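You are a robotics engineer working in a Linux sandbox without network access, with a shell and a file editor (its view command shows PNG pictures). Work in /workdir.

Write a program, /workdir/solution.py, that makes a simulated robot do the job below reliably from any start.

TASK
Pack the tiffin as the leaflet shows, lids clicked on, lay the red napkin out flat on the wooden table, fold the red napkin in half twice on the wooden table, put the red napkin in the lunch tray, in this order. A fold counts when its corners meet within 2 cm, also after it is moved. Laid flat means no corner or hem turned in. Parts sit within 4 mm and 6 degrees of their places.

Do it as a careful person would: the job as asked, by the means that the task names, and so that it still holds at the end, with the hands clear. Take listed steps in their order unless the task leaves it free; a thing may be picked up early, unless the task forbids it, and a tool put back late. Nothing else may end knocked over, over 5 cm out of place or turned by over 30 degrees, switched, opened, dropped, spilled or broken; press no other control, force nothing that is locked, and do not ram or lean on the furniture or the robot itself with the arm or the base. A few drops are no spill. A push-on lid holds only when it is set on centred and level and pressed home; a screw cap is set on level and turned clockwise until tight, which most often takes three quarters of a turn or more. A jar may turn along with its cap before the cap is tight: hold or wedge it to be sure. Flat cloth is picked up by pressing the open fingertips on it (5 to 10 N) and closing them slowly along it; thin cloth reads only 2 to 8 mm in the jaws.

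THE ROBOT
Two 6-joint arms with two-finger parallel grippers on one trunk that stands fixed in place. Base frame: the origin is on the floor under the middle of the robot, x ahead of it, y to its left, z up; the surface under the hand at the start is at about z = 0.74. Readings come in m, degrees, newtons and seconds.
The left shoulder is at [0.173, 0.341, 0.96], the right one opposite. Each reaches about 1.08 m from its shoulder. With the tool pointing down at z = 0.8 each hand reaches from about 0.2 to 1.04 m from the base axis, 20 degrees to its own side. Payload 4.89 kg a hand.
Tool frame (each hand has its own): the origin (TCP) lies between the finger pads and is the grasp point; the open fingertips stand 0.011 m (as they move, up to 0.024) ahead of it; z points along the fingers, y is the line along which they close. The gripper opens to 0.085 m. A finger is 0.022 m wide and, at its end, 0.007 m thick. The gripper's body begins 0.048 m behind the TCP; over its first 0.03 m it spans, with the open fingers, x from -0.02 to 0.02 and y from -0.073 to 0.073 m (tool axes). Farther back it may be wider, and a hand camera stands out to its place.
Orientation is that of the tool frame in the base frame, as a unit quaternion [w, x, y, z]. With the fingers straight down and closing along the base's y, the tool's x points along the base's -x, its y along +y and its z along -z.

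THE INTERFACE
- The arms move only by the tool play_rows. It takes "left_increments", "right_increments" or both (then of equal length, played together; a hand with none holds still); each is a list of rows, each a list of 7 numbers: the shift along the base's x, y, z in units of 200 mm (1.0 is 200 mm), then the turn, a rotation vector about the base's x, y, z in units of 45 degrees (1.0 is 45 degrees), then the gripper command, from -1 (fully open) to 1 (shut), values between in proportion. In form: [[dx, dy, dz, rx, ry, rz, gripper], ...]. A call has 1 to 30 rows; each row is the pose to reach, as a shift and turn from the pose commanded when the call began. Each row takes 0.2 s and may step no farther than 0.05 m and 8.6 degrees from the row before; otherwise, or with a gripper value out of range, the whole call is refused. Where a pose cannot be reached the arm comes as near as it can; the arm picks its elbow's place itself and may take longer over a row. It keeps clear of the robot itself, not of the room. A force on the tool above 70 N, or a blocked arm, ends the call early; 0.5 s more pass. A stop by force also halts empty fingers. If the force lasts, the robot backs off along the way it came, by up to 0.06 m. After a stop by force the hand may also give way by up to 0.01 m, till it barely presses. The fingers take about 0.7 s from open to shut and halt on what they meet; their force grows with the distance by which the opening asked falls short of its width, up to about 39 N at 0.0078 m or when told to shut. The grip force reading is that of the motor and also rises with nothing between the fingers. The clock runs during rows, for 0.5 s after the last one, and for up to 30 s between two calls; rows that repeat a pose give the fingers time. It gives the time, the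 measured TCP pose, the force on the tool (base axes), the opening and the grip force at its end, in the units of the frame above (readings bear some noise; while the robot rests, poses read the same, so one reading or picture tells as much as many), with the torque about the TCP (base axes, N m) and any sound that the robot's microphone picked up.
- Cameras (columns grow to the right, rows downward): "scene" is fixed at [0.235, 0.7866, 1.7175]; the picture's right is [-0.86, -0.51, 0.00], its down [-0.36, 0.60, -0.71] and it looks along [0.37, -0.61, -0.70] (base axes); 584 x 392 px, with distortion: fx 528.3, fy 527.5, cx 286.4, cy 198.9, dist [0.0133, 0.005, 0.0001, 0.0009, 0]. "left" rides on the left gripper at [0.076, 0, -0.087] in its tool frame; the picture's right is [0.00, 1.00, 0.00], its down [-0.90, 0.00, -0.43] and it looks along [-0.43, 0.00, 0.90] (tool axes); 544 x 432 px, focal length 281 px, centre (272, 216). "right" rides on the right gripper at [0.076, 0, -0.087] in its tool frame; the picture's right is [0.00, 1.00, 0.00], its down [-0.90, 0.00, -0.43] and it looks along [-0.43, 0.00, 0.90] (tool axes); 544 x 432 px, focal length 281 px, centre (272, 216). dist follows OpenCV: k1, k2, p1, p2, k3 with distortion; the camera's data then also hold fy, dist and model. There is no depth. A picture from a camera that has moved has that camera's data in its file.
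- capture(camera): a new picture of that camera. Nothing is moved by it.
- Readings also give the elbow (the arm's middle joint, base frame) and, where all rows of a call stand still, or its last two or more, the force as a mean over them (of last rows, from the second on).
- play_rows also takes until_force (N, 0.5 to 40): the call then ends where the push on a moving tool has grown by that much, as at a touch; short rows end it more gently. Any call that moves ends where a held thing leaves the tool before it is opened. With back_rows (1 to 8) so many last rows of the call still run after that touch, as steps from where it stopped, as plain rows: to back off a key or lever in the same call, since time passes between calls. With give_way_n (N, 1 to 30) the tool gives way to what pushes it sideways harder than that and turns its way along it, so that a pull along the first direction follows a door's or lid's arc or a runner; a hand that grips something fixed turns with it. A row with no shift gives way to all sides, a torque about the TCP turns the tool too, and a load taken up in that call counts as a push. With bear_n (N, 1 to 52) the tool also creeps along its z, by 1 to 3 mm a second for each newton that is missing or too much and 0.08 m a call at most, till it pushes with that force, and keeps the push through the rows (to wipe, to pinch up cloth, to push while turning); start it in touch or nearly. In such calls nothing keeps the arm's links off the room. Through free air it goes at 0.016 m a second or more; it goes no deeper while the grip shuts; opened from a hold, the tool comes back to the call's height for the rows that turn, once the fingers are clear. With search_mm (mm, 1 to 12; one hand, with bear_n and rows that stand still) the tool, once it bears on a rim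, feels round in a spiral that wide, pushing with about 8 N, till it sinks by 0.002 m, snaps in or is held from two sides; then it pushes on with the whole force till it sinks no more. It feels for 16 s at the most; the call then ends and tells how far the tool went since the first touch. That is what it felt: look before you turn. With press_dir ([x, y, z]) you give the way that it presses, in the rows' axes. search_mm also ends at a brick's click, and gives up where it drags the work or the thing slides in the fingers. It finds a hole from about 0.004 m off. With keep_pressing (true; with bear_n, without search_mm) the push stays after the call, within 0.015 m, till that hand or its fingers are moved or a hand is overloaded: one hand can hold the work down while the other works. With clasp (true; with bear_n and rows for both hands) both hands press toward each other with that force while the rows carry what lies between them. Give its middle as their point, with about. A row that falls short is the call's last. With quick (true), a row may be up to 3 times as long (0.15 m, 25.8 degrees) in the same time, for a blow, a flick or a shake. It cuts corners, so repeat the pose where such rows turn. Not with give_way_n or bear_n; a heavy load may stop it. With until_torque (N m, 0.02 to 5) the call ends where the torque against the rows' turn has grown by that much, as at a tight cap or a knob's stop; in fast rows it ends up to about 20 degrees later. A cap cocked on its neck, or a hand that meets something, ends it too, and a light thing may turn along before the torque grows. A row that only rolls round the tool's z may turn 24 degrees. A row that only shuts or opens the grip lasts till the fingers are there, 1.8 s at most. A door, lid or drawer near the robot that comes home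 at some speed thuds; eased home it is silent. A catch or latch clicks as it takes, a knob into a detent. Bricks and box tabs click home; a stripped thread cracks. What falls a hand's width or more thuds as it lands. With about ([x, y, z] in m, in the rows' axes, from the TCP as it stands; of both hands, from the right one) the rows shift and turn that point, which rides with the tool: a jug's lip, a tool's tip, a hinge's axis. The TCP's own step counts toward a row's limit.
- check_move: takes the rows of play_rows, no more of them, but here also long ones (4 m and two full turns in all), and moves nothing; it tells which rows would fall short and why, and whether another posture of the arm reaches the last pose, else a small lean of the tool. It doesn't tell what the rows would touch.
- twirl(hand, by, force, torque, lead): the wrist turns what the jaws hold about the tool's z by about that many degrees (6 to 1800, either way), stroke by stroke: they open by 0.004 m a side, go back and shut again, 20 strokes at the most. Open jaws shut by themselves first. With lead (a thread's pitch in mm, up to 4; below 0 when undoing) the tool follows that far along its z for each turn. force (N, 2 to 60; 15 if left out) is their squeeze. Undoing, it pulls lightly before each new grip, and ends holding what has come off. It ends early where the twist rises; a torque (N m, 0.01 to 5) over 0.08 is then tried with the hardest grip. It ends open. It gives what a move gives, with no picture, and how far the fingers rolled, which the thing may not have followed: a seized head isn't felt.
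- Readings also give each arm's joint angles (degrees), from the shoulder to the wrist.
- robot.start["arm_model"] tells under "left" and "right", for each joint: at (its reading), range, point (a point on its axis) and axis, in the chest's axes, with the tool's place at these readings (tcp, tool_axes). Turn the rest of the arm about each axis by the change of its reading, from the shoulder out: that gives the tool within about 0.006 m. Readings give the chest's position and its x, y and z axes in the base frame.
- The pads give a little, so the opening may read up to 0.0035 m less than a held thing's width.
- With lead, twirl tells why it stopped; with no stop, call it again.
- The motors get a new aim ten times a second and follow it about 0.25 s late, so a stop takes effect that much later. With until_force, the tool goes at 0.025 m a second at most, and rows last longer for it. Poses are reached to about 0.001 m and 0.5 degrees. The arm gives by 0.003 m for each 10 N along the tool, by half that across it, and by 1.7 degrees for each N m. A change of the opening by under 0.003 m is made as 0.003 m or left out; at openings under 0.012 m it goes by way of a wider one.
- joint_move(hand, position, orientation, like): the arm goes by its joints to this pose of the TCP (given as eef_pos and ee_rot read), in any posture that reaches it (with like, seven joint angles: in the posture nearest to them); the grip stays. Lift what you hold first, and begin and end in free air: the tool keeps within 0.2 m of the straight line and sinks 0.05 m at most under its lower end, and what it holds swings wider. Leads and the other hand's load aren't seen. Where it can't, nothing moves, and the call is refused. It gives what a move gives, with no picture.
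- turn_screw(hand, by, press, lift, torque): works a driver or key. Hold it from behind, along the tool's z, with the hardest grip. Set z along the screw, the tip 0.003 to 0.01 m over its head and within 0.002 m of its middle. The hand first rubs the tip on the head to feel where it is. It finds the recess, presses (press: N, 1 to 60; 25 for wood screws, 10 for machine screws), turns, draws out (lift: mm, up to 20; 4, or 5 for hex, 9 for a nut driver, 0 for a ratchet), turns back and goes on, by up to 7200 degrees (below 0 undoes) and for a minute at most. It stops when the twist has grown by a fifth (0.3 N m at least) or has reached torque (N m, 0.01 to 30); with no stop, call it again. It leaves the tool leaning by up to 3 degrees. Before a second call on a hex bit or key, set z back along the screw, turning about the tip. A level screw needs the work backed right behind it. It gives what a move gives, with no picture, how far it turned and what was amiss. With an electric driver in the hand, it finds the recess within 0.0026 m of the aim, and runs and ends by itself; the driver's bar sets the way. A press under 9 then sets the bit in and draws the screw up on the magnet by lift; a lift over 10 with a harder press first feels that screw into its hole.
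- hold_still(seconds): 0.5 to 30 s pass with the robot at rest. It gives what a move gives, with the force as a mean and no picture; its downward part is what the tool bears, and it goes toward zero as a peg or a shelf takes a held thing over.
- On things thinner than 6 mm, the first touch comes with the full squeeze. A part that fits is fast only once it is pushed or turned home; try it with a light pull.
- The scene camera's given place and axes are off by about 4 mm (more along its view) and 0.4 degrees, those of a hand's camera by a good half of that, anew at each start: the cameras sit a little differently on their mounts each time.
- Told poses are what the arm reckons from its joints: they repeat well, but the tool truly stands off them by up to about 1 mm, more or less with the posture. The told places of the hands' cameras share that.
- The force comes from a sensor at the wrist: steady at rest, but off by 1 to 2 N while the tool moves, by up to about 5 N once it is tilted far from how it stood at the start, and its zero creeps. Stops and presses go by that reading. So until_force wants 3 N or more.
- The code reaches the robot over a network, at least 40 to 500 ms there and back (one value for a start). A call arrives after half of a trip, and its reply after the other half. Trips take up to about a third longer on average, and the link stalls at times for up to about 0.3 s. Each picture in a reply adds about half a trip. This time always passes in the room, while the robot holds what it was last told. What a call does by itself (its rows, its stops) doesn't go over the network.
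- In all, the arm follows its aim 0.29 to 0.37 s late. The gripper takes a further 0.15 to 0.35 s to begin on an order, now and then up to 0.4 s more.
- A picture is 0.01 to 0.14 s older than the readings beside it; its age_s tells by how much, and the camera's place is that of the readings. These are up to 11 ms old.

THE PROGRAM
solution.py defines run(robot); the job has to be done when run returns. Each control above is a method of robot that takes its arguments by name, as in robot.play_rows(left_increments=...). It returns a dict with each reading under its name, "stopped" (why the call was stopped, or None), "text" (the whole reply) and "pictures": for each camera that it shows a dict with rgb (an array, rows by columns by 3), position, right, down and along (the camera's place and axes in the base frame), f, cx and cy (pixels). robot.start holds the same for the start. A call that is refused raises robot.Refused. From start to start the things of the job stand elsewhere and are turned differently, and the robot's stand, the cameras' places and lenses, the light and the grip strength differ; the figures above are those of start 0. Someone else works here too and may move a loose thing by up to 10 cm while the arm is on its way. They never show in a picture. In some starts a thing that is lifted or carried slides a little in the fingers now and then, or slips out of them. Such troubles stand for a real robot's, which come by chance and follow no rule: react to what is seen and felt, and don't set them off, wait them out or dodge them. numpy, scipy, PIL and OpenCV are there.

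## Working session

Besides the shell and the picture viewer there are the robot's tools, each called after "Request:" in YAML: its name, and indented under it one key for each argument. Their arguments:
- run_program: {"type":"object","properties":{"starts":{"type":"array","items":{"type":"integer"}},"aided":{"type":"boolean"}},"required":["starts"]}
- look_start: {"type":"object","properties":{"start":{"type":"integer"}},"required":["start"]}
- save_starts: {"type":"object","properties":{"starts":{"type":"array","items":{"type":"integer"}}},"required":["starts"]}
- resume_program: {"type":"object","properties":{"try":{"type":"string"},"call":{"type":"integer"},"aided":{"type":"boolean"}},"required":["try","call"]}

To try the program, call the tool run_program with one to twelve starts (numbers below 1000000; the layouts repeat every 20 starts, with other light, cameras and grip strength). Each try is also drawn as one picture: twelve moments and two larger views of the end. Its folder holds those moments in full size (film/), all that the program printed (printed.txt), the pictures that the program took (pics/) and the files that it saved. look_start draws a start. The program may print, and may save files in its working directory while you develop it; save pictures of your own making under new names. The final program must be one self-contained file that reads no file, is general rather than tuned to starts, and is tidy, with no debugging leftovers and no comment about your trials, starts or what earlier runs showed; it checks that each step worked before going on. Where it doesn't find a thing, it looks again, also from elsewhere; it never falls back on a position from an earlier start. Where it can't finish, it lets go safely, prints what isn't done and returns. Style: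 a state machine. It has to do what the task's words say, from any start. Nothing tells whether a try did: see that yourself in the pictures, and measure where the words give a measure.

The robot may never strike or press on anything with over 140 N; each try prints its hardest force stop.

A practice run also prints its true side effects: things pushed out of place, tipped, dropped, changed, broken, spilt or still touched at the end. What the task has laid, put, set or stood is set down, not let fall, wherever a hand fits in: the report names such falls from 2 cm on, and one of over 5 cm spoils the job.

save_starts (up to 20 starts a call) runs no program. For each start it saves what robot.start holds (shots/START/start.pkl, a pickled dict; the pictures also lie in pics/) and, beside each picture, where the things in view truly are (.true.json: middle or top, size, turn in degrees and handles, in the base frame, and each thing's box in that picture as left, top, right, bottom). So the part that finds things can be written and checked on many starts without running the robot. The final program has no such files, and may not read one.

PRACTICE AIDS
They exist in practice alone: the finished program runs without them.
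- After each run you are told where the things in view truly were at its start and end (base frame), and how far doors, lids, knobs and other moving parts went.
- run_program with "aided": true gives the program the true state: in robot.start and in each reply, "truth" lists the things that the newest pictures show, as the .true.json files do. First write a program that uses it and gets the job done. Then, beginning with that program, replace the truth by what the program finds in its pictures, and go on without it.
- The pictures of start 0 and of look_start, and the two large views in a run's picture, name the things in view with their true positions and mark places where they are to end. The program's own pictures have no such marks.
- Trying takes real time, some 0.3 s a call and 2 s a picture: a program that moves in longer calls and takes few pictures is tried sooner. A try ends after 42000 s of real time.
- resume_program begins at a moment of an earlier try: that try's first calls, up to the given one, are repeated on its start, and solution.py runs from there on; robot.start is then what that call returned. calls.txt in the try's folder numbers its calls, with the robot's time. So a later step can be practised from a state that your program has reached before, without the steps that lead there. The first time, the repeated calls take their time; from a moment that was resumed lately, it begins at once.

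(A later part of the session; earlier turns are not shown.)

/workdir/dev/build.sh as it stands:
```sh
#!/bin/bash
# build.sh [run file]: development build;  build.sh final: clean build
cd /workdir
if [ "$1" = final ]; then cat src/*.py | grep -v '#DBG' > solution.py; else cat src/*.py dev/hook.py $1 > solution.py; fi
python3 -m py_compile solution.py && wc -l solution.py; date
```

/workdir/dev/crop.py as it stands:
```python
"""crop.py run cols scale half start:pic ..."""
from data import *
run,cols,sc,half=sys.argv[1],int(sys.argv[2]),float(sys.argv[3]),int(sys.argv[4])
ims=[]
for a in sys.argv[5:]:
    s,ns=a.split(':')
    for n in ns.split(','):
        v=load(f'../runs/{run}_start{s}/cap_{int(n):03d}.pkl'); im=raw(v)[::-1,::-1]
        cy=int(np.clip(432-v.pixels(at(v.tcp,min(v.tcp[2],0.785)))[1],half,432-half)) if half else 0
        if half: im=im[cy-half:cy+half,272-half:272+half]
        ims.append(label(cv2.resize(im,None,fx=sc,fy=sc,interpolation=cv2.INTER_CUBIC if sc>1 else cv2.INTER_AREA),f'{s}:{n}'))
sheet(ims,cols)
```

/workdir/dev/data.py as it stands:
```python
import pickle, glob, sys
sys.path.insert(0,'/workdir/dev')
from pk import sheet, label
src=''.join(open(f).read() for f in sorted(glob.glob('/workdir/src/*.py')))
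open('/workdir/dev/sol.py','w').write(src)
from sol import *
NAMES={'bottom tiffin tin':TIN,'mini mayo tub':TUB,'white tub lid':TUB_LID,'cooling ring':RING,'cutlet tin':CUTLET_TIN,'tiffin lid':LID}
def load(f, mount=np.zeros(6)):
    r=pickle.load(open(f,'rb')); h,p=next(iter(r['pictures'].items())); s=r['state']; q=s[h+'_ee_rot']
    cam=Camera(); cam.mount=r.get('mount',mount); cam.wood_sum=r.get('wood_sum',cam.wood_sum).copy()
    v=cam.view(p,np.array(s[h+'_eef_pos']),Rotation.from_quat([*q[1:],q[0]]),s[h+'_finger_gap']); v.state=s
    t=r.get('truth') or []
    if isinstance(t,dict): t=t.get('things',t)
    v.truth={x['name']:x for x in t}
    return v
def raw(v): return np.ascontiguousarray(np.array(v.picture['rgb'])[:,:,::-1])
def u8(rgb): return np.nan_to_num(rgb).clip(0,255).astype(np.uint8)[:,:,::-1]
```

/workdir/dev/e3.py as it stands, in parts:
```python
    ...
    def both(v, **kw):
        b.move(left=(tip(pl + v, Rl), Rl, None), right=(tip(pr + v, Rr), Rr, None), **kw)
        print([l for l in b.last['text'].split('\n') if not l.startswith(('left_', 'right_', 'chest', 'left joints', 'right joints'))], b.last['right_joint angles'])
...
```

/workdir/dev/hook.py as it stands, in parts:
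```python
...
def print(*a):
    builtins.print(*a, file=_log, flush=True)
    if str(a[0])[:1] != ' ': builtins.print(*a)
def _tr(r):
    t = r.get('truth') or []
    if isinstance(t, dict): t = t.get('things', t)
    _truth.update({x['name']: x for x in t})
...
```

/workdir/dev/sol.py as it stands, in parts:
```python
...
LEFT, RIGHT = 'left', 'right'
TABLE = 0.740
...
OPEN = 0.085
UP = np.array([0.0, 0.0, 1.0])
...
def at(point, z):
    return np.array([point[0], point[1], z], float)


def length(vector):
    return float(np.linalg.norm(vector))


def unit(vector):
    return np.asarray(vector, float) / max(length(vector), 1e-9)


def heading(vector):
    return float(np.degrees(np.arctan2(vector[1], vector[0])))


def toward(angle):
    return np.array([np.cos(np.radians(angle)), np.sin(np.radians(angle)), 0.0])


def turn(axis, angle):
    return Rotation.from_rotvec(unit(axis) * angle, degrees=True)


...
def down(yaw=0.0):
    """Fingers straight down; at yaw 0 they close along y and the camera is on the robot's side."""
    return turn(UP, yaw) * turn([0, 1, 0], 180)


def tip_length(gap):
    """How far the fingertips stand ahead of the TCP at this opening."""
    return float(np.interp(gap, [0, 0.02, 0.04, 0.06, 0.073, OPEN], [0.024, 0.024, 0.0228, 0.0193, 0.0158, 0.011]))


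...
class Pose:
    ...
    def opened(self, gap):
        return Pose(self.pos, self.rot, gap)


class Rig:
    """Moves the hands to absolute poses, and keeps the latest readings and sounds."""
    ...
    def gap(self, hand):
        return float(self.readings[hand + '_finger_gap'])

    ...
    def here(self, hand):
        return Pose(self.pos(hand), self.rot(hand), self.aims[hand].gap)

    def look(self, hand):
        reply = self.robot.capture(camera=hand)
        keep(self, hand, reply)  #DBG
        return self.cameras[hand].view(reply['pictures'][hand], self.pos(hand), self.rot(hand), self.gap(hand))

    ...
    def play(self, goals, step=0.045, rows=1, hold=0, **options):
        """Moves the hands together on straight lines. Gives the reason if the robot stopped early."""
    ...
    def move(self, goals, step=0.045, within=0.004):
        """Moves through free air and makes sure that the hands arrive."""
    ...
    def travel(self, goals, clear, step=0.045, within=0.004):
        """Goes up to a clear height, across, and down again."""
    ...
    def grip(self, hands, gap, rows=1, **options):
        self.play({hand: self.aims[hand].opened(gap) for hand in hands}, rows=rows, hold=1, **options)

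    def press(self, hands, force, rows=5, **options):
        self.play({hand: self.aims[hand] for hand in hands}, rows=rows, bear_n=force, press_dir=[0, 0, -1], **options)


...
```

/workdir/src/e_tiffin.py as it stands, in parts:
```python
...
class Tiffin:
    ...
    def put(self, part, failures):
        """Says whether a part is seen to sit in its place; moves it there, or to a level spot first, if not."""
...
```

View /workdir/v/a.png

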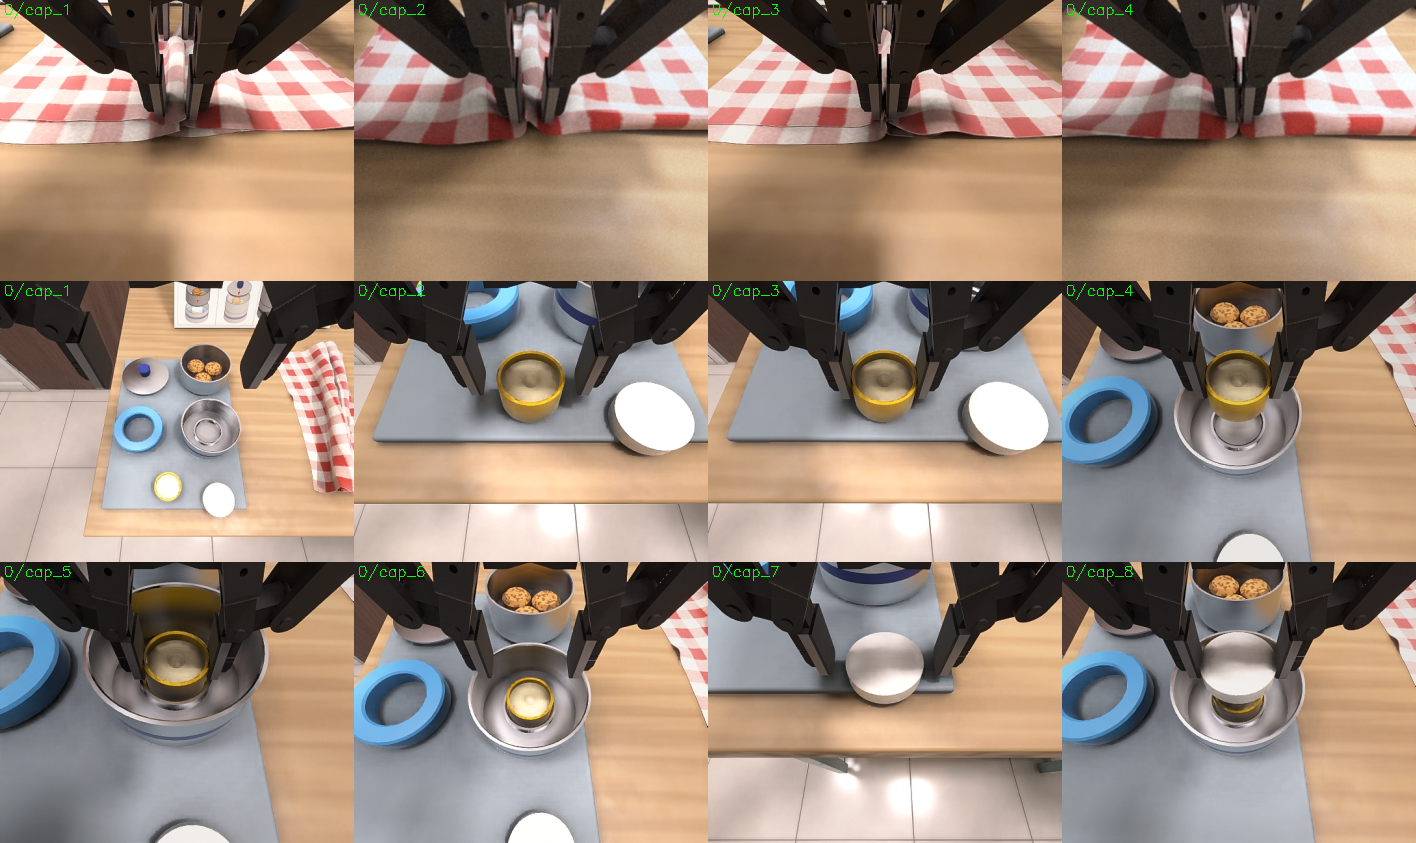

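```bash
cd /workdir && cat > src/g_cloth.py <<'E'
# ---------------------------------------------------------------- handling cloth

SIDE = 0.35
CLEAR = 0.91    # the TCP's height for moves across the table


def tips_at(point, yaw, gap, lean=0.0):
    """The pose with both fingertips on the table round a point, the wrist leaning to the camera's side."""
    rot = turn(toward(yaw - 90), lean) * down(yaw)
    lowest = TABLE + 0.001 + 0.011 * np.sin(np.radians(abs(lean)))
    return Pose(at(point, lowest) - rot.apply([0, 0, tip_length(gap)]), rot, gap)


def shifted(poses, shift):
    return {hand: pose.shifted(np.asarray(shift, float)) for hand, pose in poses.items()}


class ClothHands:
    """Presses, drags, pinches and releases cloth with one hand or both."""

    def __init__(self, rig):
        self.rig = rig

    def hover(self, poses):
        self.rig.travel(shifted(poses, 0.03 * UP), CLEAR)

    def bear_on(self, poses, force):
        self.rig.move(shifted(poses, 0.007 * UP), step=0.01)
        self.rig.press(poses, force, rows=6)

    def drag(self, shifts, force=4):
        """Slides the cloth under the fingertips, and lifts them off."""
        rig = self.rig
        rig.play({hand: rig.aims[hand].shifted(at(shift, 0)) for hand, shift in shifts.items()},
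                 step=0.008, bear_n=force, press_dir=[0, 0, -1])
        self.lift_off(shifts)

    def lift_off(self, hands, height=0.06):
        self.rig.play({hand: self.rig.here(hand).shifted(height * UP) for hand in hands}, step=0.015)

    def pinch(self, hands, force, rows=6, slide=None):
        """Closes the fingers along the cloth; with a slide, the hand follows so that one finger stays put."""
        rig, slide = self.rig, slide or {}
        goals = {hand: rig.aims[hand].shifted(slide.get(hand, 0) * (rig.aims[hand].gap - 0.014) / 2).opened(0.014)
                 for hand in hands}
        rig.play(goals, rows=rows, bear_n=force, press_dir=[0, 0, -1])
        for _ in range(4):
            rig.grip(hands, 0.0, bear_n=3, press_dir=[0, 0, -1])
            if all(rig.gap(hand) < 0.0045 for hand in hands):
                break


E
cat > dev/lab.py <<'E'
np.set_printoptions(precision=0, suppress=True, linewidth=200)
def T(rig): return np.array(_truth['red napkin']['own_corners'])
def N(rig, tag):
    t = _truth['red napkin']; c = (T(rig) * 1000).round().astype(int)
    print(tag, ' '.join(f'{x},{y},{z-740}' for x, y, z in c), 'top', t['top_z'], 'open', t['lies_open'], 'gaps', rig.gap(LEFT), rig.gap(RIGHT), 'call', _calls[0])
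_calls = [0]
def begin(robot):
    rig = Rig(robot); _tr(robot.start)
    for h in (LEFT, RIGHT):
        if rig.gap(h) < 0.008: rig.aims[h].gap = 0.0
    for n in ('play_rows', 'capture'):
        def wrap(f):
            def g(**k): _calls[0] += 1; return f(**k)
            return g
        try: setattr(robot, n, wrap(getattr(robot, n)))
        except Exception: pass
    return rig, ClothHands(rig)
def overview(rig, c, z=1.0):
    rig.travel({LEFT: Pose(at(c + [0.03, 0, 0], z), turn([0, 1, 0], 8) * down(), OPEN), RIGHT: Pose(np.array([0.55, c[1] - 0.38, 0.95]), down(30), OPEN)}, CLEAR, within=0.1)
    return rig.look(LEFT)
def lay_flat(rig, H, edge, mid):
    c = T(rig); fl, fr = c[0], c[1]
    P = {LEFT: tips_at(fl + [-0.014, -0.014, 0], -60, 0, 15), RIGHT: tips_at(fr + [-0.014, 0.014, 0], 60, 0, 15)}
    H.hover(P); H.bear_on(P, 4)
    x = min(fl[0], fr[0]) - 0.02
    H.drag({LEFT: np.array([x, mid + 0.16, 0]) - fl, RIGHT: np.array([x, mid - 0.16, 0]) - fr}); rig.look(LEFT); N(rig, 'spread')
    c = T(rig); fl, fr = c[0], c[1]
    P = {LEFT: tips_at(fl + [-0.02, -0.02, 0], -45, 0.04, 10), RIGHT: tips_at(fr + [-0.02, 0.02, 0], 45, 0.04, 10)}
    H.hover(P); rig.look(LEFT); rig.look(RIGHT); H.bear_on(P, 6); H.pinch(P, 6)
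    P = {LEFT: tips_at([0, mid + 0.152], -45, 0, 15), RIGHT: tips_at([0, mid - 0.152], 45, 0, 15)}
    H.lift_off(P, 0.04)
    rig.move(shifted(P, [edge + 0.1, 0, 0.38]), 0.025); N(rig, 'up')
    rig.move(shifted(P, [edge - 0.04, 0, 0.38]), 0.025)
    rig.move(shifted(P, [edge - 0.04, 0, 0.08]), 0.025); N(rig, 'front'); rig.robot.capture(camera='scene')
    rig.move(shifted(P, [edge + 0.345, 0, 0.03]), 0.02); N(rig, 'dragged'); rig.look(LEFT)
    rig.move(shifted(P, [edge + 0.36, 0, 0.01]), 0.01)
    rig.grip(P, 0.04); H.lift_off(P)
    overview(rig, T(rig).mean(0)); N(rig, 'flat')
def fold1(rig, H, x_fold, mid):
    c = T(rig); l, r = (c[0] + c[3]) / 2, (c[1] + c[2]) / 2; u = unit(at(l - r, 0)); a = heading(u)
    P = {LEFT: tips_at(l - 0.02 * u, a, 0.04), RIGHT: tips_at(r + 0.02 * u, a - 180, 0.04)}
    w = length((l - r)[:2]) / 2 - 0.02
    H.hover(P); rig.look(LEFT); rig.look(RIGHT); H.bear_on(P, 6); H.pinch(P, 6); N(rig, 'pinch'); rig.look(LEFT)
    x = (l[0] + r[0]) / 2
    P = {LEFT: tips_at([0, mid + w], 90, 0), RIGHT: tips_at([0, mid - w], -90, 0)}
    rig.move(shifted(P, [x, 0, 0.19]), 0.015); N(rig, 'up')
    rig.move(shifted(P, [x_fold - 0.2, 0, 0.18]), 0.015); N(rig, 'up'); rig.robot.capture(camera='scene')
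    rig.move(shifted(P, [x_fold - 0.01, 0, 0.008]), 0.015); N(rig, 'down')
    rig.grip(P, 0.03); rig.move(shifted(P, [x_fold + 0.02, 0, 0.07]), 0.015)
    overview(rig, np.array([x_fold - 0.09, mid, 0])); N(rig, 'fold1')
E
cat > dev/x.py <<'E'
def run(robot):
    rig, H = begin(robot)
    lay_flat(rig, H, 0.505, 0.005)
    fold1(rig, H, 0.75, 0.005)
E
dev/build.sh "dev/lab.py dev/x.py"
```

```text
1129 solution.py
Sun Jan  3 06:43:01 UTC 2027
```

Request:
run_program:
  starts: [0]
  aided: true

```text
start 0: the program crashed; ended at 61 s after 33 calls; force stops 0; side effects: none; picture: runs/025_start0/film.png
truly, at the start (base frame, m): bottom tiffin tin middle [0.676, 0.269, 0.771], turned -90.0 degrees; mini mayo tub middle [0.575, 0.343, 0.762], turned 104.0 degrees; cooling ring middle [0.681, 0.401, 0.758], turned -90.0 degrees; cutlet tin middle [0.814, 0.269, 0.773], turned -90.0 degrees; white tub lid middle [0.556, 0.26, 0.755], turned -48.0 degrees; tiffin lid middle [0.814, 0.399, 0.765], turned -90.0 degrees; red napkin middle [0.734, 0.007, 0.754], its own corners [[0.901, 0.091, 0.741], [0.894, -0.089, 0.744], [0.569, -0.078, 0.741], [0.573, 0.087, 0.742]], 40% lying open; wooden table top [0.892, 0.005, 0.74], turned -90.0 degrees; lunch tray top [0.665, -0.324, 0.744], turned -89.0 degrees; lunch tray middle [0.665, -0.324, 0.749], turned -89.0 degrees
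truly, at the end (base frame, m): bottom tiffin tin middle [0.676, 0.269, 0.771], turned -90.0 degrees; mini mayo tub middle [0.575, 0.343, 0.762], turned 104.0 degrees; cooling ring middle [0.681, 0.401, 0.758], turned -90.0 degrees; cutlet tin middle [0.814, 0.269, 0.773], turned -90.0 degrees; white tub lid middle [0.556, 0.26, 0.755], turned -48.0 degrees; tiffin lid middle [0.814, 0.399, 0.765], turned -90.0 degrees; red napkin middle [0.649, -0.122, 0.746], its own corners [[0.585, -0.195, 0.768], [0.89, -0.148, 0.741], [0.559, -0.182, 0.741], [0.486, 0.0, 0.693]], 42% lying open; wooden table top [0.892, 0.005, 0.74], turned -90.0 degrees; lunch tray top [0.665, -0.324, 0.744], turned -89.0 degrees; lunch tray middle [0.665, -0.324, 0.749], turned -89.0 degrees
spread 871,167,1 875,-146,1 552,-70,1 573,87,1 top 0.771 open 0.57 gaps 0.0 0.0 call 7
up 570,-145,75 612,-162,376 638,-249,91 596,-14,12 top 1.134 open 0.19 gaps 0.0 0.0016 call 18
front 437,-151,-227 472,-161,76 531,-170,-210 431,-100,-375 top 0.835 open 0.13 gaps 0.0 0.0016 call 20
dragged 572,-196,29 856,-159,22 545,-183,1 474,-2,-57 top 0.785 open 0.4 gaps 0.0 0.0016 call 22
flat 585,-195,28 890,-148,1 559,-182,1 486,0,-47 top 0.782 open 0.42 gaps 0.0851 0.0851 call 29
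Traceback (most recent call last):
  File "solution.py", line 1129, in run
    fold1(rig, H, 0.75, 0.005)
    ~~~~~^^^^^^^^^^^^^^^^^^^^^
  File "solution.py", line 1118, in fold1
    H.hover(P); rig.look(LEFT); rig.look(RIGHT); H.bear_on(P, 6); H.pinch(P, 6); N(rig, 'pinch'); rig.look(LEFT)
    ~~~~~~~^^^
  File "solution.py", line 949, in hover
    self.rig.travel(shifted(poses, 0.03 * UP), CLEAR)
    ~~~~~~~~~~~~~~~^^^^^^^^^^^^^^^^^^^^^^^^^^^^^^^^^^
  File "solution.py", line 529, in travel
    self.move(goals, step, within)
    ~~~~~~~~~^^^^^^^^^^^^^^^^^^^^^
  File "solution.py", line 520, in move
    raise Trouble('a hand cannot get to where it should')
<run_path>.Trouble: a hand cannot get to where it should
```

```bash
cd /workdir && grep -A24 "^spread" runs/025_start0/log.txt | cut -c1-140 | tail -14; cd dev; python3 crop.py 025 3 0.7 0 0:1,2,3
```

```text
      t=20.5 l p=[0.8486, 0.1499, 0.7646] e=[ 0.  0. -8.] F=[-0.9, 0.8, 6.2] g=0.0403/1.0 {'bear_n': 6}   
      t=20.5 r p=[0.8528, -0.1286, 0.7653] e=[ 1.  0. -7.] F=[-1.3, -0.1, 6.1] g=0.04/1.1 {'bear_n': 6}   
      t=23.3 l p=[0.8485, 0.1492, 0.7661] e=[-0. -1.  2.] F=[-0.1, -1.4, 7.8] g=0.0141/0.8 {'bear_n': 6}   
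      t=23.3 r p=[0.8523, -0.1281, 0.7669] e=[-1.  1.  2.] F=[-0.7, 0.5, 4.9] g=0.0134/0.4 {'bear_n': 6}   
      t=25.4 l p=[0.8484, 0.1494, 0.7662] e=[-0.  0.  0.] F=[-0.5, 0.0, 2.5] g=0.0/31.9 {'bear_n': 3}   
      t=25.4 r p=[0.8525, -0.1284, 0.7668] e=[ 0. -0. -0.] F=[-0.5, 0.2, 3.1] g=0.0016/38.8 {'bear_n': 3}   
      t=26.7 l p=[0.8485, 0.1493, 0.8041] e=[ 0. -0. -2.] F=[-0.2, 0.0, -1.1] g=0.0/31.8    
      t=26.7 r p=[0.8521, -0.1284, 0.8047] e=[-0.  0. -2.] F=[0.0, -1.0, -0.9] g=0.0016/38.7    
      t=31.1 l p=[0.6009, 0.1614, 1.147] e=[ 0.  0. -0.] F=[0.4, -0.2, -0.6] g=0.0/31.5    
      t=31.1 r p=[0.601, -0.152, 1.1466] e=[ 0. -1. -0.] F=[-0.2, -0.2, 0.1] g=0.0016/38.8    
up 570,-145,75 612,-162,376 638,-249,91 596,-14,12 top 1.134 open 0.19 gaps 0.0 0.0016 call 18
      t=33.0 l p=[0.4605, 0.1624, 1.1468] e=[-0.  1. -0.] F=[0.4, 0.1, -1.1] g=0.0/31.7    
      t=33.0 r p=[0.4609, -0.1519, 1.1469] e=[ 0. -1. -0.] F=[-0.3, -0.1, -0.5] g=0.0016/38.5    
      t=36.1 l p=[0.461, 0.1616, 0.8472] e=[0. 0. 0.] F=[0.5, -0.6, -0.2] g=0.0/31.3    
```

View /workdir/v/a.png

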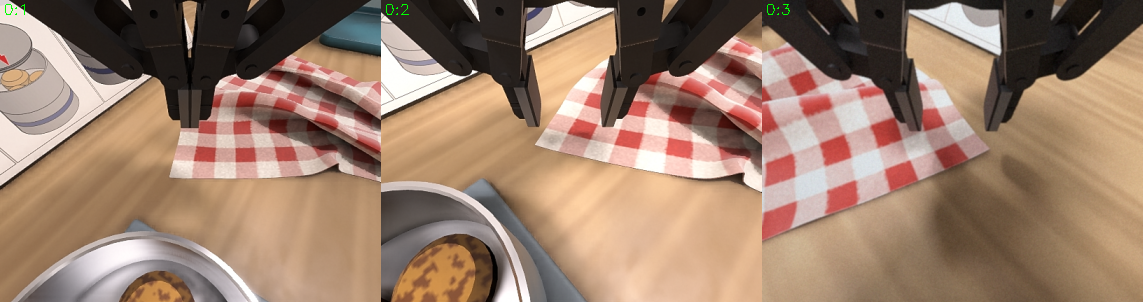

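```bash
cd /workdir && sed -i 's/fl + \[-0.02, -0.02, 0\], -45, 0.04, 10/fl + [-0.027, -0.027, 0], -45, 0.044, 8/; s/fr + \[-0.02, 0.02, 0\], 45, 0.04, 10/fr + [-0.027, 0.027, 0], 45, 0.044, 8/; s/mid + 0.152/mid + 0.145/; s/mid - 0.152/mid - 0.145/; s/    H.lift_off(P, 0.04)/    H.lift_off(P, 0.04); assert min(rig.gap(LEFT), rig.gap(RIGHT)) > 0.0005/' dev/lab.py && dev/build.sh "dev/lab.py dev/x.py"
```

```text
1129 solution.py
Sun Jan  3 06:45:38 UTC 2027
```

Request:
run_program:
  starts: [0]
  aided: true

```text
start 0: the program ran to its end; ended at 90 s after 47 calls; force stops 0; side effects: none; picture: runs/026_start0/film.png
truly, at the start (base frame, m): bottom tiffin tin middle [0.676, 0.269, 0.771], turned -90.0 degrees; mini mayo tub middle [0.575, 0.343, 0.762], turned 104.0 degrees; cooling ring middle [0.681, 0.401, 0.758], turned -90.0 degrees; cutlet tin middle [0.814, 0.269, 0.773], turned -90.0 degrees; white tub lid middle [0.556, 0.26, 0.755], turned -48.0 degrees; tiffin lid middle [0.814, 0.399, 0.765], turned -90.0 degrees; red napkin middle [0.734, 0.007, 0.754], its own corners [[0.901, 0.091, 0.741], [0.894, -0.089, 0.744], [0.569, -0.078, 0.741], [0.573, 0.087, 0.742]], 40% lying open; wooden table top [0.892, 0.005, 0.74], turned -90.0 degrees; lunch tray top [0.665, -0.324, 0.744], turned -89.0 degrees; lunch tray middle [0.665, -0.324, 0.749], turned -89.0 degrees
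truly, at the end (base frame, m): bottom tiffin tin middle [0.676, 0.269, 0.771], turned -90.0 degrees; mini mayo tub middle [0.575, 0.343, 0.762], turned 104.0 degrees; cooling ring middle [0.681, 0.401, 0.758], turned -90.0 degrees; cutlet tin middle [0.814, 0.269, 0.773], turned -90.0 degrees; white tub lid middle [0.556, 0.26, 0.755], turned -48.0 degrees; tiffin lid middle [0.814, 0.399, 0.765], turned -90.0 degrees; red napkin middle [0.661, 0.002, 0.742], its own corners [[0.593, 0.174, 0.741], [0.584, -0.175, 0.741], [0.574, -0.172, 0.741], [0.593, 0.18, 0.747]], 49% lying open; wooden table top [0.892, 0.005, 0.74], turned -90.0 degrees; lunch tray top [0.665, -0.324, 0.744], turned -89.0 degrees; lunch tray middle [0.665, -0.324, 0.749], turned -89.0 degrees; tiffin board middle [0.706, 0.333, 0.744], turned -90.0 degrees; tiffin leaflet middle [1.081, 0.125, 0.873], turned -90.0 degrees
spread 872,167,1 875,-147,1 552,-70,1 573,87,1 top 0.772 open 0.57 gaps 0.0 0.0 call 7
up 601,166,350 617,-150,361 543,-182,92 553,141,81 top 1.132 open 0.19 gaps 0.0016 0.0019 call 18
front 462,166,51 478,-150,63 430,-187,-210 440,142,-222 top 0.834 open 0.16 gaps 0.0016 0.0019 call 20
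dragged 858,174,5 863,-149,12 546,-179,1 555,175,5 top 0.783 open 0.91 gaps 0.0016 0.0019 call 22
flat 881,180,1 904,-166,1 558,-176,1 571,178,5 top 0.764 open 0.94 gaps 0.0851 0.0848 call 29
pinch 900,177,1 887,-174,1 574,-177,1 584,177,5 top 0.757 open 0.89 gaps 0.0019 0.0019 call 37
up 732,173,13 719,-174,34 711,-171,26 719,177,43 top 0.944 open 0.1 gaps 0.0019 0.0019 call 39
up 547,173,3 542,-174,24 532,-171,16 540,177,33 top 0.933 open 0.1 gaps 0.0019 0.0019 call 40
down 593,174,1 584,-175,1 575,-172,1 594,180,7 top 0.761 open 0.48 gaps 0.0019 0.0019 call 42
fold1 593,174,1 584,-175,1 574,-172,1 593,180,7 top 0.757 open 0.49 gaps 0.0851 0.0851 call 47
```

```bash
cd /workdir; ls; wc -l src/*.py dev/*.py; cat src/a_head.py src/d_rig.py src/g_cloth.py; cat dev/lab.py dev/x.py dev/build.sh dev/hook.py
```

```text
__pycache__
dev
pics
runs
shots
solution.py
src
start0
v
    80 src/a_head.py
   119 src/b_view.py
   235 src/c_rims.py
   107 src/d_rig.py
   383 src/e_tiffin.py
    52 src/g_cloth.py
    74 src/z_run.py
   110 dev/base.py
    12 dev/crop.py
    17 dev/data.py
    26 dev/e1.py
    20 dev/e2.py
    32 dev/e3.py
    28 dev/e4.py
    13 dev/e5.py
    25 dev/hook.py
    36 dev/kin.py
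    50 dev/lab.py
    14 dev/mont.py
    16 dev/pk.py
  1050 dev/sol.py
    15 dev/t.py
    11 dev/t1.py
    27 dev/t2.py
    31 dev/t3.py
    13 dev/t4.py
    10 dev/t5.py
     4 dev/x.py
  2610 total
"""Packs the tiffin, lays the napkin out flat, folds it twice and puts it in the tray.

Lengths are in metres and in the base frame, angles in degrees, forces in newtons.
"""
import collections
import enum
import itertools
from dataclasses import dataclass
from typing import Callable

import cv2
import numpy as np
from scipy import ndimage
from scipy.optimize import least_squares
from scipy.spatial.transform import Rotation

LEFT, RIGHT = 'left', 'right'
TABLE = 0.740
BOARD = TABLE + 0.008
OPEN = 0.085
UP = np.array([0.0, 0.0, 1.0])
ARM_BASES = {LEFT: np.array([0.06, 0.42]), RIGHT: np.array([0.06, -0.42])}


class Trouble(Exception):
    """A step did not work out."""


# ---------------------------------------------------------------- geometry

def at(point, z):
    return np.array([point[0], point[1], z], float)


def length(vector):
    return float(np.linalg.norm(vector))


def unit(vector):
    return np.asarray(vector, float) / max(length(vector), 1e-9)


def heading(vector):
    return float(np.degrees(np.arctan2(vector[1], vector[0])))


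def toward(angle):
    return np.array([np.cos(np.radians(angle)), np.sin(np.radians(angle)), 0.0])


def turn(axis, angle):
    return Rotation.from_rotvec(unit(axis) * angle, degrees=True)


def swing(start, end):
    """The shortest turn that takes one unit vector to another."""
    return turn(np.cross(start, end), np.degrees(np.arccos(np.clip(start @ end, -1, 1))))


def down(yaw=0.0):
    """Fingers straight down; at yaw 0 they close along y and the camera is on the robot's side."""
    return turn(UP, yaw) * turn([0, 1, 0], 180)


def tip_length(gap):
    """How far the fingertips stand ahead of the TCP at this opening."""
    return float(np.interp(gap, [0, 0.02, 0.04, 0.06, 0.073, OPEN], [0.024, 0.024, 0.0228, 0.0193, 0.0158, 0.011]))


def stretch(hand, point):
    """How far a point lies beyond the easy reach of a hand that points straight down."""
    return max(0.0, length(point[:2] - ARM_BASES[hand]) - 0.84)


def mean_seen(values, axis=-1):
    """Mean of the values that are not NaN; zero where there are none."""
    seen = np.isfinite(values)
    return np.where(seen, values, 0).sum(axis) / np.maximum(seen.sum(axis), 1)


# ---------------------------------------------------------------- moving the arms

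@dataclass
class Pose:
    pos: np.ndarray
    rot: Rotation
    gap: float

    def shifted(self, shift):
        return Pose(self.pos + shift, self.rot, self.gap)

    def at_height(self, z):
        return Pose(at(self.pos, z), self.rot, self.gap)

    def opened(self, gap):
        return Pose(self.pos, self.rot, gap)


class Rig:
    """Moves the hands to absolute poses, and keeps the latest readings and sounds."""

    def __init__(self, robot):
        self.robot, self.readings = robot, robot.start
        self.cameras = {LEFT: Camera(), RIGHT: Camera()}
        self.aims = {hand: Pose(self.pos(hand), self.rot(hand), min(self.gap(hand), OPEN)) for hand in self.cameras}
        self.sounds = ''

    def pos(self, hand):
        return np.array(self.readings[hand + '_eef_pos'], float)

    def rot(self, hand):
        return Rotation.from_quat(np.roll(self.readings[hand + '_ee_rot'], -1))

    def gap(self, hand):
        return float(self.readings[hand + '_finger_gap'])

    def force(self, hand):
        return np.array(self.readings[hand + '_contact_force'], float)

    def here(self, hand):
        return Pose(self.pos(hand), self.rot(hand), self.aims[hand].gap)

    def look(self, hand):
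        reply = self.robot.capture(camera=hand)
        keep(self, hand, reply)  #DBG
        return self.cameras[hand].view(reply['pictures'][hand], self.pos(hand), self.rot(hand), self.gap(hand))

    def _row(self, hand, goal, share):
        aim = self.aims[hand]
        shift, twist = (goal.pos - aim.pos) / 0.2, (goal.rot * aim.rot.inv()).as_rotvec(degrees=True) / 45
        grip = 1 - 2 * (aim.gap + share * (goal.gap - aim.gap)) / OPEN
        return [float(value) for value in (*shift * share, *twist * share, np.clip(grip, -1, 1))]

    def reaches(self, hand, pose):
        reply = self.robot.check_move(**{hand + '_increments': [self._row(hand, pose, 1)]})
        return 'fall short' not in reply['text']

    def play(self, goals, step=0.045, rows=1, hold=0, **options):
        """Moves the hands together on straight lines. Gives the reason if the robot stopped early."""
        while True:
            count = rows
            for hand, goal in goals.items():
                angle = np.degrees((goal.rot * self.aims[hand].rot.inv()).magnitude())
                count = max(count, int(np.ceil(max(length(goal.pos - self.aims[hand].pos) / step, angle / 8.4))))
            now = min(count, 30 - hold)
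            shares = [row / count for row in range(1, now + 1)] + [now / count] * hold
            self.readings = self.robot.play_rows(**options, **{
                hand + '_increments': [self._row(hand, goal, share) for share in shares] for hand, goal in goals.items()})
            self.sounds += str(self.readings.get('heard', ''))
            for hand, goal in goals.items():
                on_goal = length(self.pos(hand) - goal.pos) < 0.0015 and (self.rot(hand) * goal.rot.inv()).magnitude() < 0.015
                as_told = on_goal and not self.readings['stopped'] and 'bear_n' not in options
                self.aims[hand] = goal if as_told else self.here(hand).opened(goal.gap)
            played(self, goals, options)  #DBG
            if self.readings['stopped'] or now == count:
                return self.readings['stopped']

    def move(self, goals, step=0.045, within=0.004):
        """Moves through free air and makes sure that the hands arrive."""
        for _ in range(3):
            stopped = self.play(goals, step)
            if stopped and 'left the tool' not in stopped:
                raise Trouble('a hand met something on its way')
            if not stopped and all(length(self.pos(hand) - goal.pos) < within for hand, goal in goals.items()):
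                return
        raise Trouble('a hand cannot get to where it should')

    def travel(self, goals, clear, step=0.045, within=0.004):
        """Goes up to a clear height, across, and down again."""
        low = {hand: self.aims[hand].at_height(clear) for hand in goals if self.pos(hand)[2] < clear - 0.01}
        if low:
            self.move(low, min(step, 0.03), within=0.03)
        if any(goal.pos[2] < clear - 0.01 for goal in goals.values()):
            self.move({hand: goal.at_height(max(goal.pos[2], clear)) for hand, goal in goals.items()}, step, 0.05)
        self.move(goals, step, within)

    def feel(self, goals, force=4.0, step=0.004):
        """Moves slowly until the goal or a touch. Says whether it touched."""
        return bool(self.play(goals, step, until_force=force))

    def grip(self, hands, gap, rows=1, **options):
        self.play({hand: self.aims[hand].opened(gap) for hand in hands}, rows=rows, hold=1, **options)

    def press(self, hands, force, rows=5, **options):
        self.play({hand: self.aims[hand] for hand in hands}, rows=rows, bear_n=force, press_dir=[0, 0, -1], **options)


# ---------------------------------------------------------------- handling cloth

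SIDE = 0.35
CLEAR = 0.91    # the TCP's height for moves across the table


def tips_at(point, yaw, gap, lean=0.0):
    """The pose with both fingertips on the table round a point, the wrist leaning to the camera's side."""
    rot = turn(toward(yaw - 90), lean) * down(yaw)
    lowest = TABLE + 0.001 + 0.011 * np.sin(np.radians(abs(lean)))
    return Pose(at(point, lowest) - rot.apply([0, 0, tip_length(gap)]), rot, gap)


def shifted(poses, shift):
    return {hand: pose.shifted(np.asarray(shift, float)) for hand, pose in poses.items()}


class ClothHands:
    """Presses, drags, pinches and releases cloth with one hand or both."""

    def __init__(self, rig):
        self.rig = rig

    def hover(self, poses):
        self.rig.travel(shifted(poses, 0.03 * UP), CLEAR)

    def bear_on(self, poses, force):
        self.rig.move(shifted(poses, 0.007 * UP), step=0.01)
        self.rig.press(poses, force, rows=6)

    def drag(self, shifts, force=4):
        """Slides the cloth under the fingertips, and lifts them off."""
        rig = self.rig
        rig.play({hand: rig.aims[hand].shifted(at(shift, 0)) for hand, shift in shifts.items()},
                 step=0.008, bear_n=force, press_dir=[0, 0, -1])
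        self.lift_off(shifts)

    def lift_off(self, hands, height=0.06):
        self.rig.play({hand: self.rig.here(hand).shifted(height * UP) for hand in hands}, step=0.015)

    def pinch(self, hands, force, rows=6, slide=None):
        """Closes the fingers along the cloth; with a slide, the hand follows so that one finger stays put."""
        rig, slide = self.rig, slide or {}
        goals = {hand: rig.aims[hand].shifted(slide.get(hand, 0) * (rig.aims[hand].gap - 0.014) / 2).opened(0.014)
                 for hand in hands}
        rig.play(goals, rows=rows, bear_n=force, press_dir=[0, 0, -1])
        for _ in range(4):
            rig.grip(hands, 0.0, bear_n=3, press_dir=[0, 0, -1])
            if all(rig.gap(hand) < 0.0045 for hand in hands):
                break


np.set_printoptions(precision=0, suppress=True, linewidth=200)
def T(rig): return np.array(_truth['red napkin']['own_corners'])
def N(rig, tag):
    t = _truth['red napkin']; c = (T(rig) * 1000).round().astype(int)
    print(tag, ' '.join(f'{x},{y},{z-740}' for x, y, z in c), 'top', t['top_z'], 'open', t['lies_open'], 'gaps', rig.gap(LEFT), rig.gap(RIGHT), 'call', _calls[0])
_calls = [0]
def begin(robot):
    rig = Rig(robot); _tr(robot.start)
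    for h in (LEFT, RIGHT):
        if rig.gap(h) < 0.008: rig.aims[h].gap = 0.0
    for n in ('play_rows', 'capture'):
        def wrap(f):
            def g(**k): _calls[0] += 1; return f(**k)
            return g
        try: setattr(robot, n, wrap(getattr(robot, n)))
        except Exception: pass
    return rig, ClothHands(rig)
def overview(rig, c, z=1.0):
    rig.travel({LEFT: Pose(at(c + [0.03, 0, 0], z), turn([0, 1, 0], 8) * down(), OPEN), RIGHT: Pose(np.array([0.55, c[1] - 0.38, 0.95]), down(30), OPEN)}, CLEAR, within=0.1)
    return rig.look(LEFT)
def lay_flat(rig, H, edge, mid):
    c = T(rig); fl, fr = c[0], c[1]
    P = {LEFT: tips_at(fl + [-0.014, -0.014, 0], -60, 0, 15), RIGHT: tips_at(fr + [-0.014, 0.014, 0], 60, 0, 15)}
    H.hover(P); H.bear_on(P, 4)
    x = min(fl[0], fr[0]) - 0.02
    H.drag({LEFT: np.array([x, mid + 0.16, 0]) - fl, RIGHT: np.array([x, mid - 0.16, 0]) - fr}); rig.look(LEFT); N(rig, 'spread')
    c = T(rig); fl, fr = c[0], c[1]
    P = {LEFT: tips_at(fl + [-0.027, -0.027, 0], -45, 0.044, 8), RIGHT: tips_at(fr + [-0.027, 0.027, 0], 45, 0.044, 8)}
    H.hover(P); rig.look(LEFT); rig.look(RIGHT); H.bear_on(P, 6); H.pinch(P, 6)
    P = {LEFT: tips_at([0, mid + 0.145], -45, 0, 15), RIGHT: tips_at([0, mid - 0.145], 45, 0, 15)}
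    H.lift_off(P, 0.04); assert min(rig.gap(LEFT), rig.gap(RIGHT)) > 0.0005
    rig.move(shifted(P, [edge + 0.1, 0, 0.38]), 0.025); N(rig, 'up')
    rig.move(shifted(P, [edge - 0.04, 0, 0.38]), 0.025)
    rig.move(shifted(P, [edge - 0.04, 0, 0.08]), 0.025); N(rig, 'front'); rig.robot.capture(camera='scene')
    rig.move(shifted(P, [edge + 0.345, 0, 0.03]), 0.02); N(rig, 'dragged'); rig.look(LEFT)
    rig.move(shifted(P, [edge + 0.36, 0, 0.01]), 0.01)
    rig.grip(P, 0.04); H.lift_off(P)
    overview(rig, T(rig).mean(0)); N(rig, 'flat')
def fold1(rig, H, x_fold, mid):
    c = T(rig); l, r = (c[0] + c[3]) / 2, (c[1] + c[2]) / 2; u = unit(at(l - r, 0)); a = heading(u)
    P = {LEFT: tips_at(l - 0.02 * u, a, 0.04), RIGHT: tips_at(r + 0.02 * u, a - 180, 0.04)}
    w = length((l - r)[:2]) / 2 - 0.02
    H.hover(P); rig.look(LEFT); rig.look(RIGHT); H.bear_on(P, 6); H.pinch(P, 6); N(rig, 'pinch'); rig.look(LEFT)
    x = (l[0] + r[0]) / 2
    P = {LEFT: tips_at([0, mid + w], 90, 0), RIGHT: tips_at([0, mid - w], -90, 0)}
    rig.move(shifted(P, [x, 0, 0.19]), 0.015); N(rig, 'up')
    rig.move(shifted(P, [x_fold - 0.2, 0, 0.18]), 0.015); N(rig, 'up'); rig.robot.capture(camera='scene')
    rig.move(shifted(P, [x_fold - 0.01, 0, 0.008]), 0.015); N(rig, 'down')
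    rig.grip(P, 0.03); rig.move(shifted(P, [x_fold + 0.02, 0, 0.07]), 0.015)
    overview(rig, np.array([x_fold - 0.09, mid, 0])); N(rig, 'fold1')
def run(robot):
    rig, H = begin(robot)
    lay_flat(rig, H, 0.505, 0.005)
    fold1(rig, H, 0.75, 0.005)
#!/bin/bash
# build.sh [run file]: development build;  build.sh final: clean build
cd /workdir
if [ "$1" = final ]; then cat src/*.py | grep -v '#DBG' > solution.py; else cat src/*.py dev/hook.py $1 > solution.py; fi
python3 -m py_compile solution.py && wc -l solution.py; date


# ---- development hooks
import pickle, builtins
np.set_printoptions(precision=1, suppress=True, linewidth=200)
_log = open('log.txt', 'w'); _n = [0]; _truth = {}
def print(*a):
    builtins.print(*a, file=_log, flush=True)
    if str(a[0])[:1] != ' ': builtins.print(*a)
def _tr(r):
    t = r.get('truth') or []
    if isinstance(t, dict): t = t.get('things', t)
    _truth.update({x['name']: x for x in t})
def keep(rig, hand, reply):
    _n[0] += 1; _tr(reply); c = rig.cameras[hand]
    pickle.dump(dict(reply, mount=c.mount, wood_sum=c.wood_sum, state={k: v for k, v in rig.readings.items() if k not in ('pictures', 'arm_model')}), open(f'cap_{_n[0]:03d}.pkl', 'wb'))
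    print(f'  pic {_n[0]} {hand}')
def played(rig, goals, options):
    l = rig.readings; _tr(l)
    for h in goals:
        print(f"      t={l['time_s']} {h[0]} p={l[h+'_eef_pos']} e={(rig.pos(h)-goals[h].pos)*1000} F={l[h+'_contact_force']} g={l[h+'_finger_gap']}/{l[h+'_finger_force']}", {k: v for k, v in options.items() if k != 'press_dir'} or '', l.get('heard', ''), (l['stopped'] or '')[10:85], 'REACH' if 'out of reach' in l['text'] else '')
_N = {'bottom tin': ('bottom tiffin tin', .023), 'mayo tub': ('mini mayo tub', .014), 'tub lid': ('white tub lid', .0052), 'cooling ring': ('cooling ring', .0085), 'cutlet tin': ('cutlet tin', .025), 'tiffin lid': ('tiffin lid', -.009)}
def report(rig, tag, part, disc, share):
    n, h = _N[part.name]; t = _truth.get(n)
    print(f'  {tag} {part.name} {disc.centre*1000} tilt {disc.tilt:.1f} share {share:.2f}', f"ERR {(disc.centre-h*disc.axis-t['centre'])*1000} truetilt {t['tilt']}" if t else '')
```

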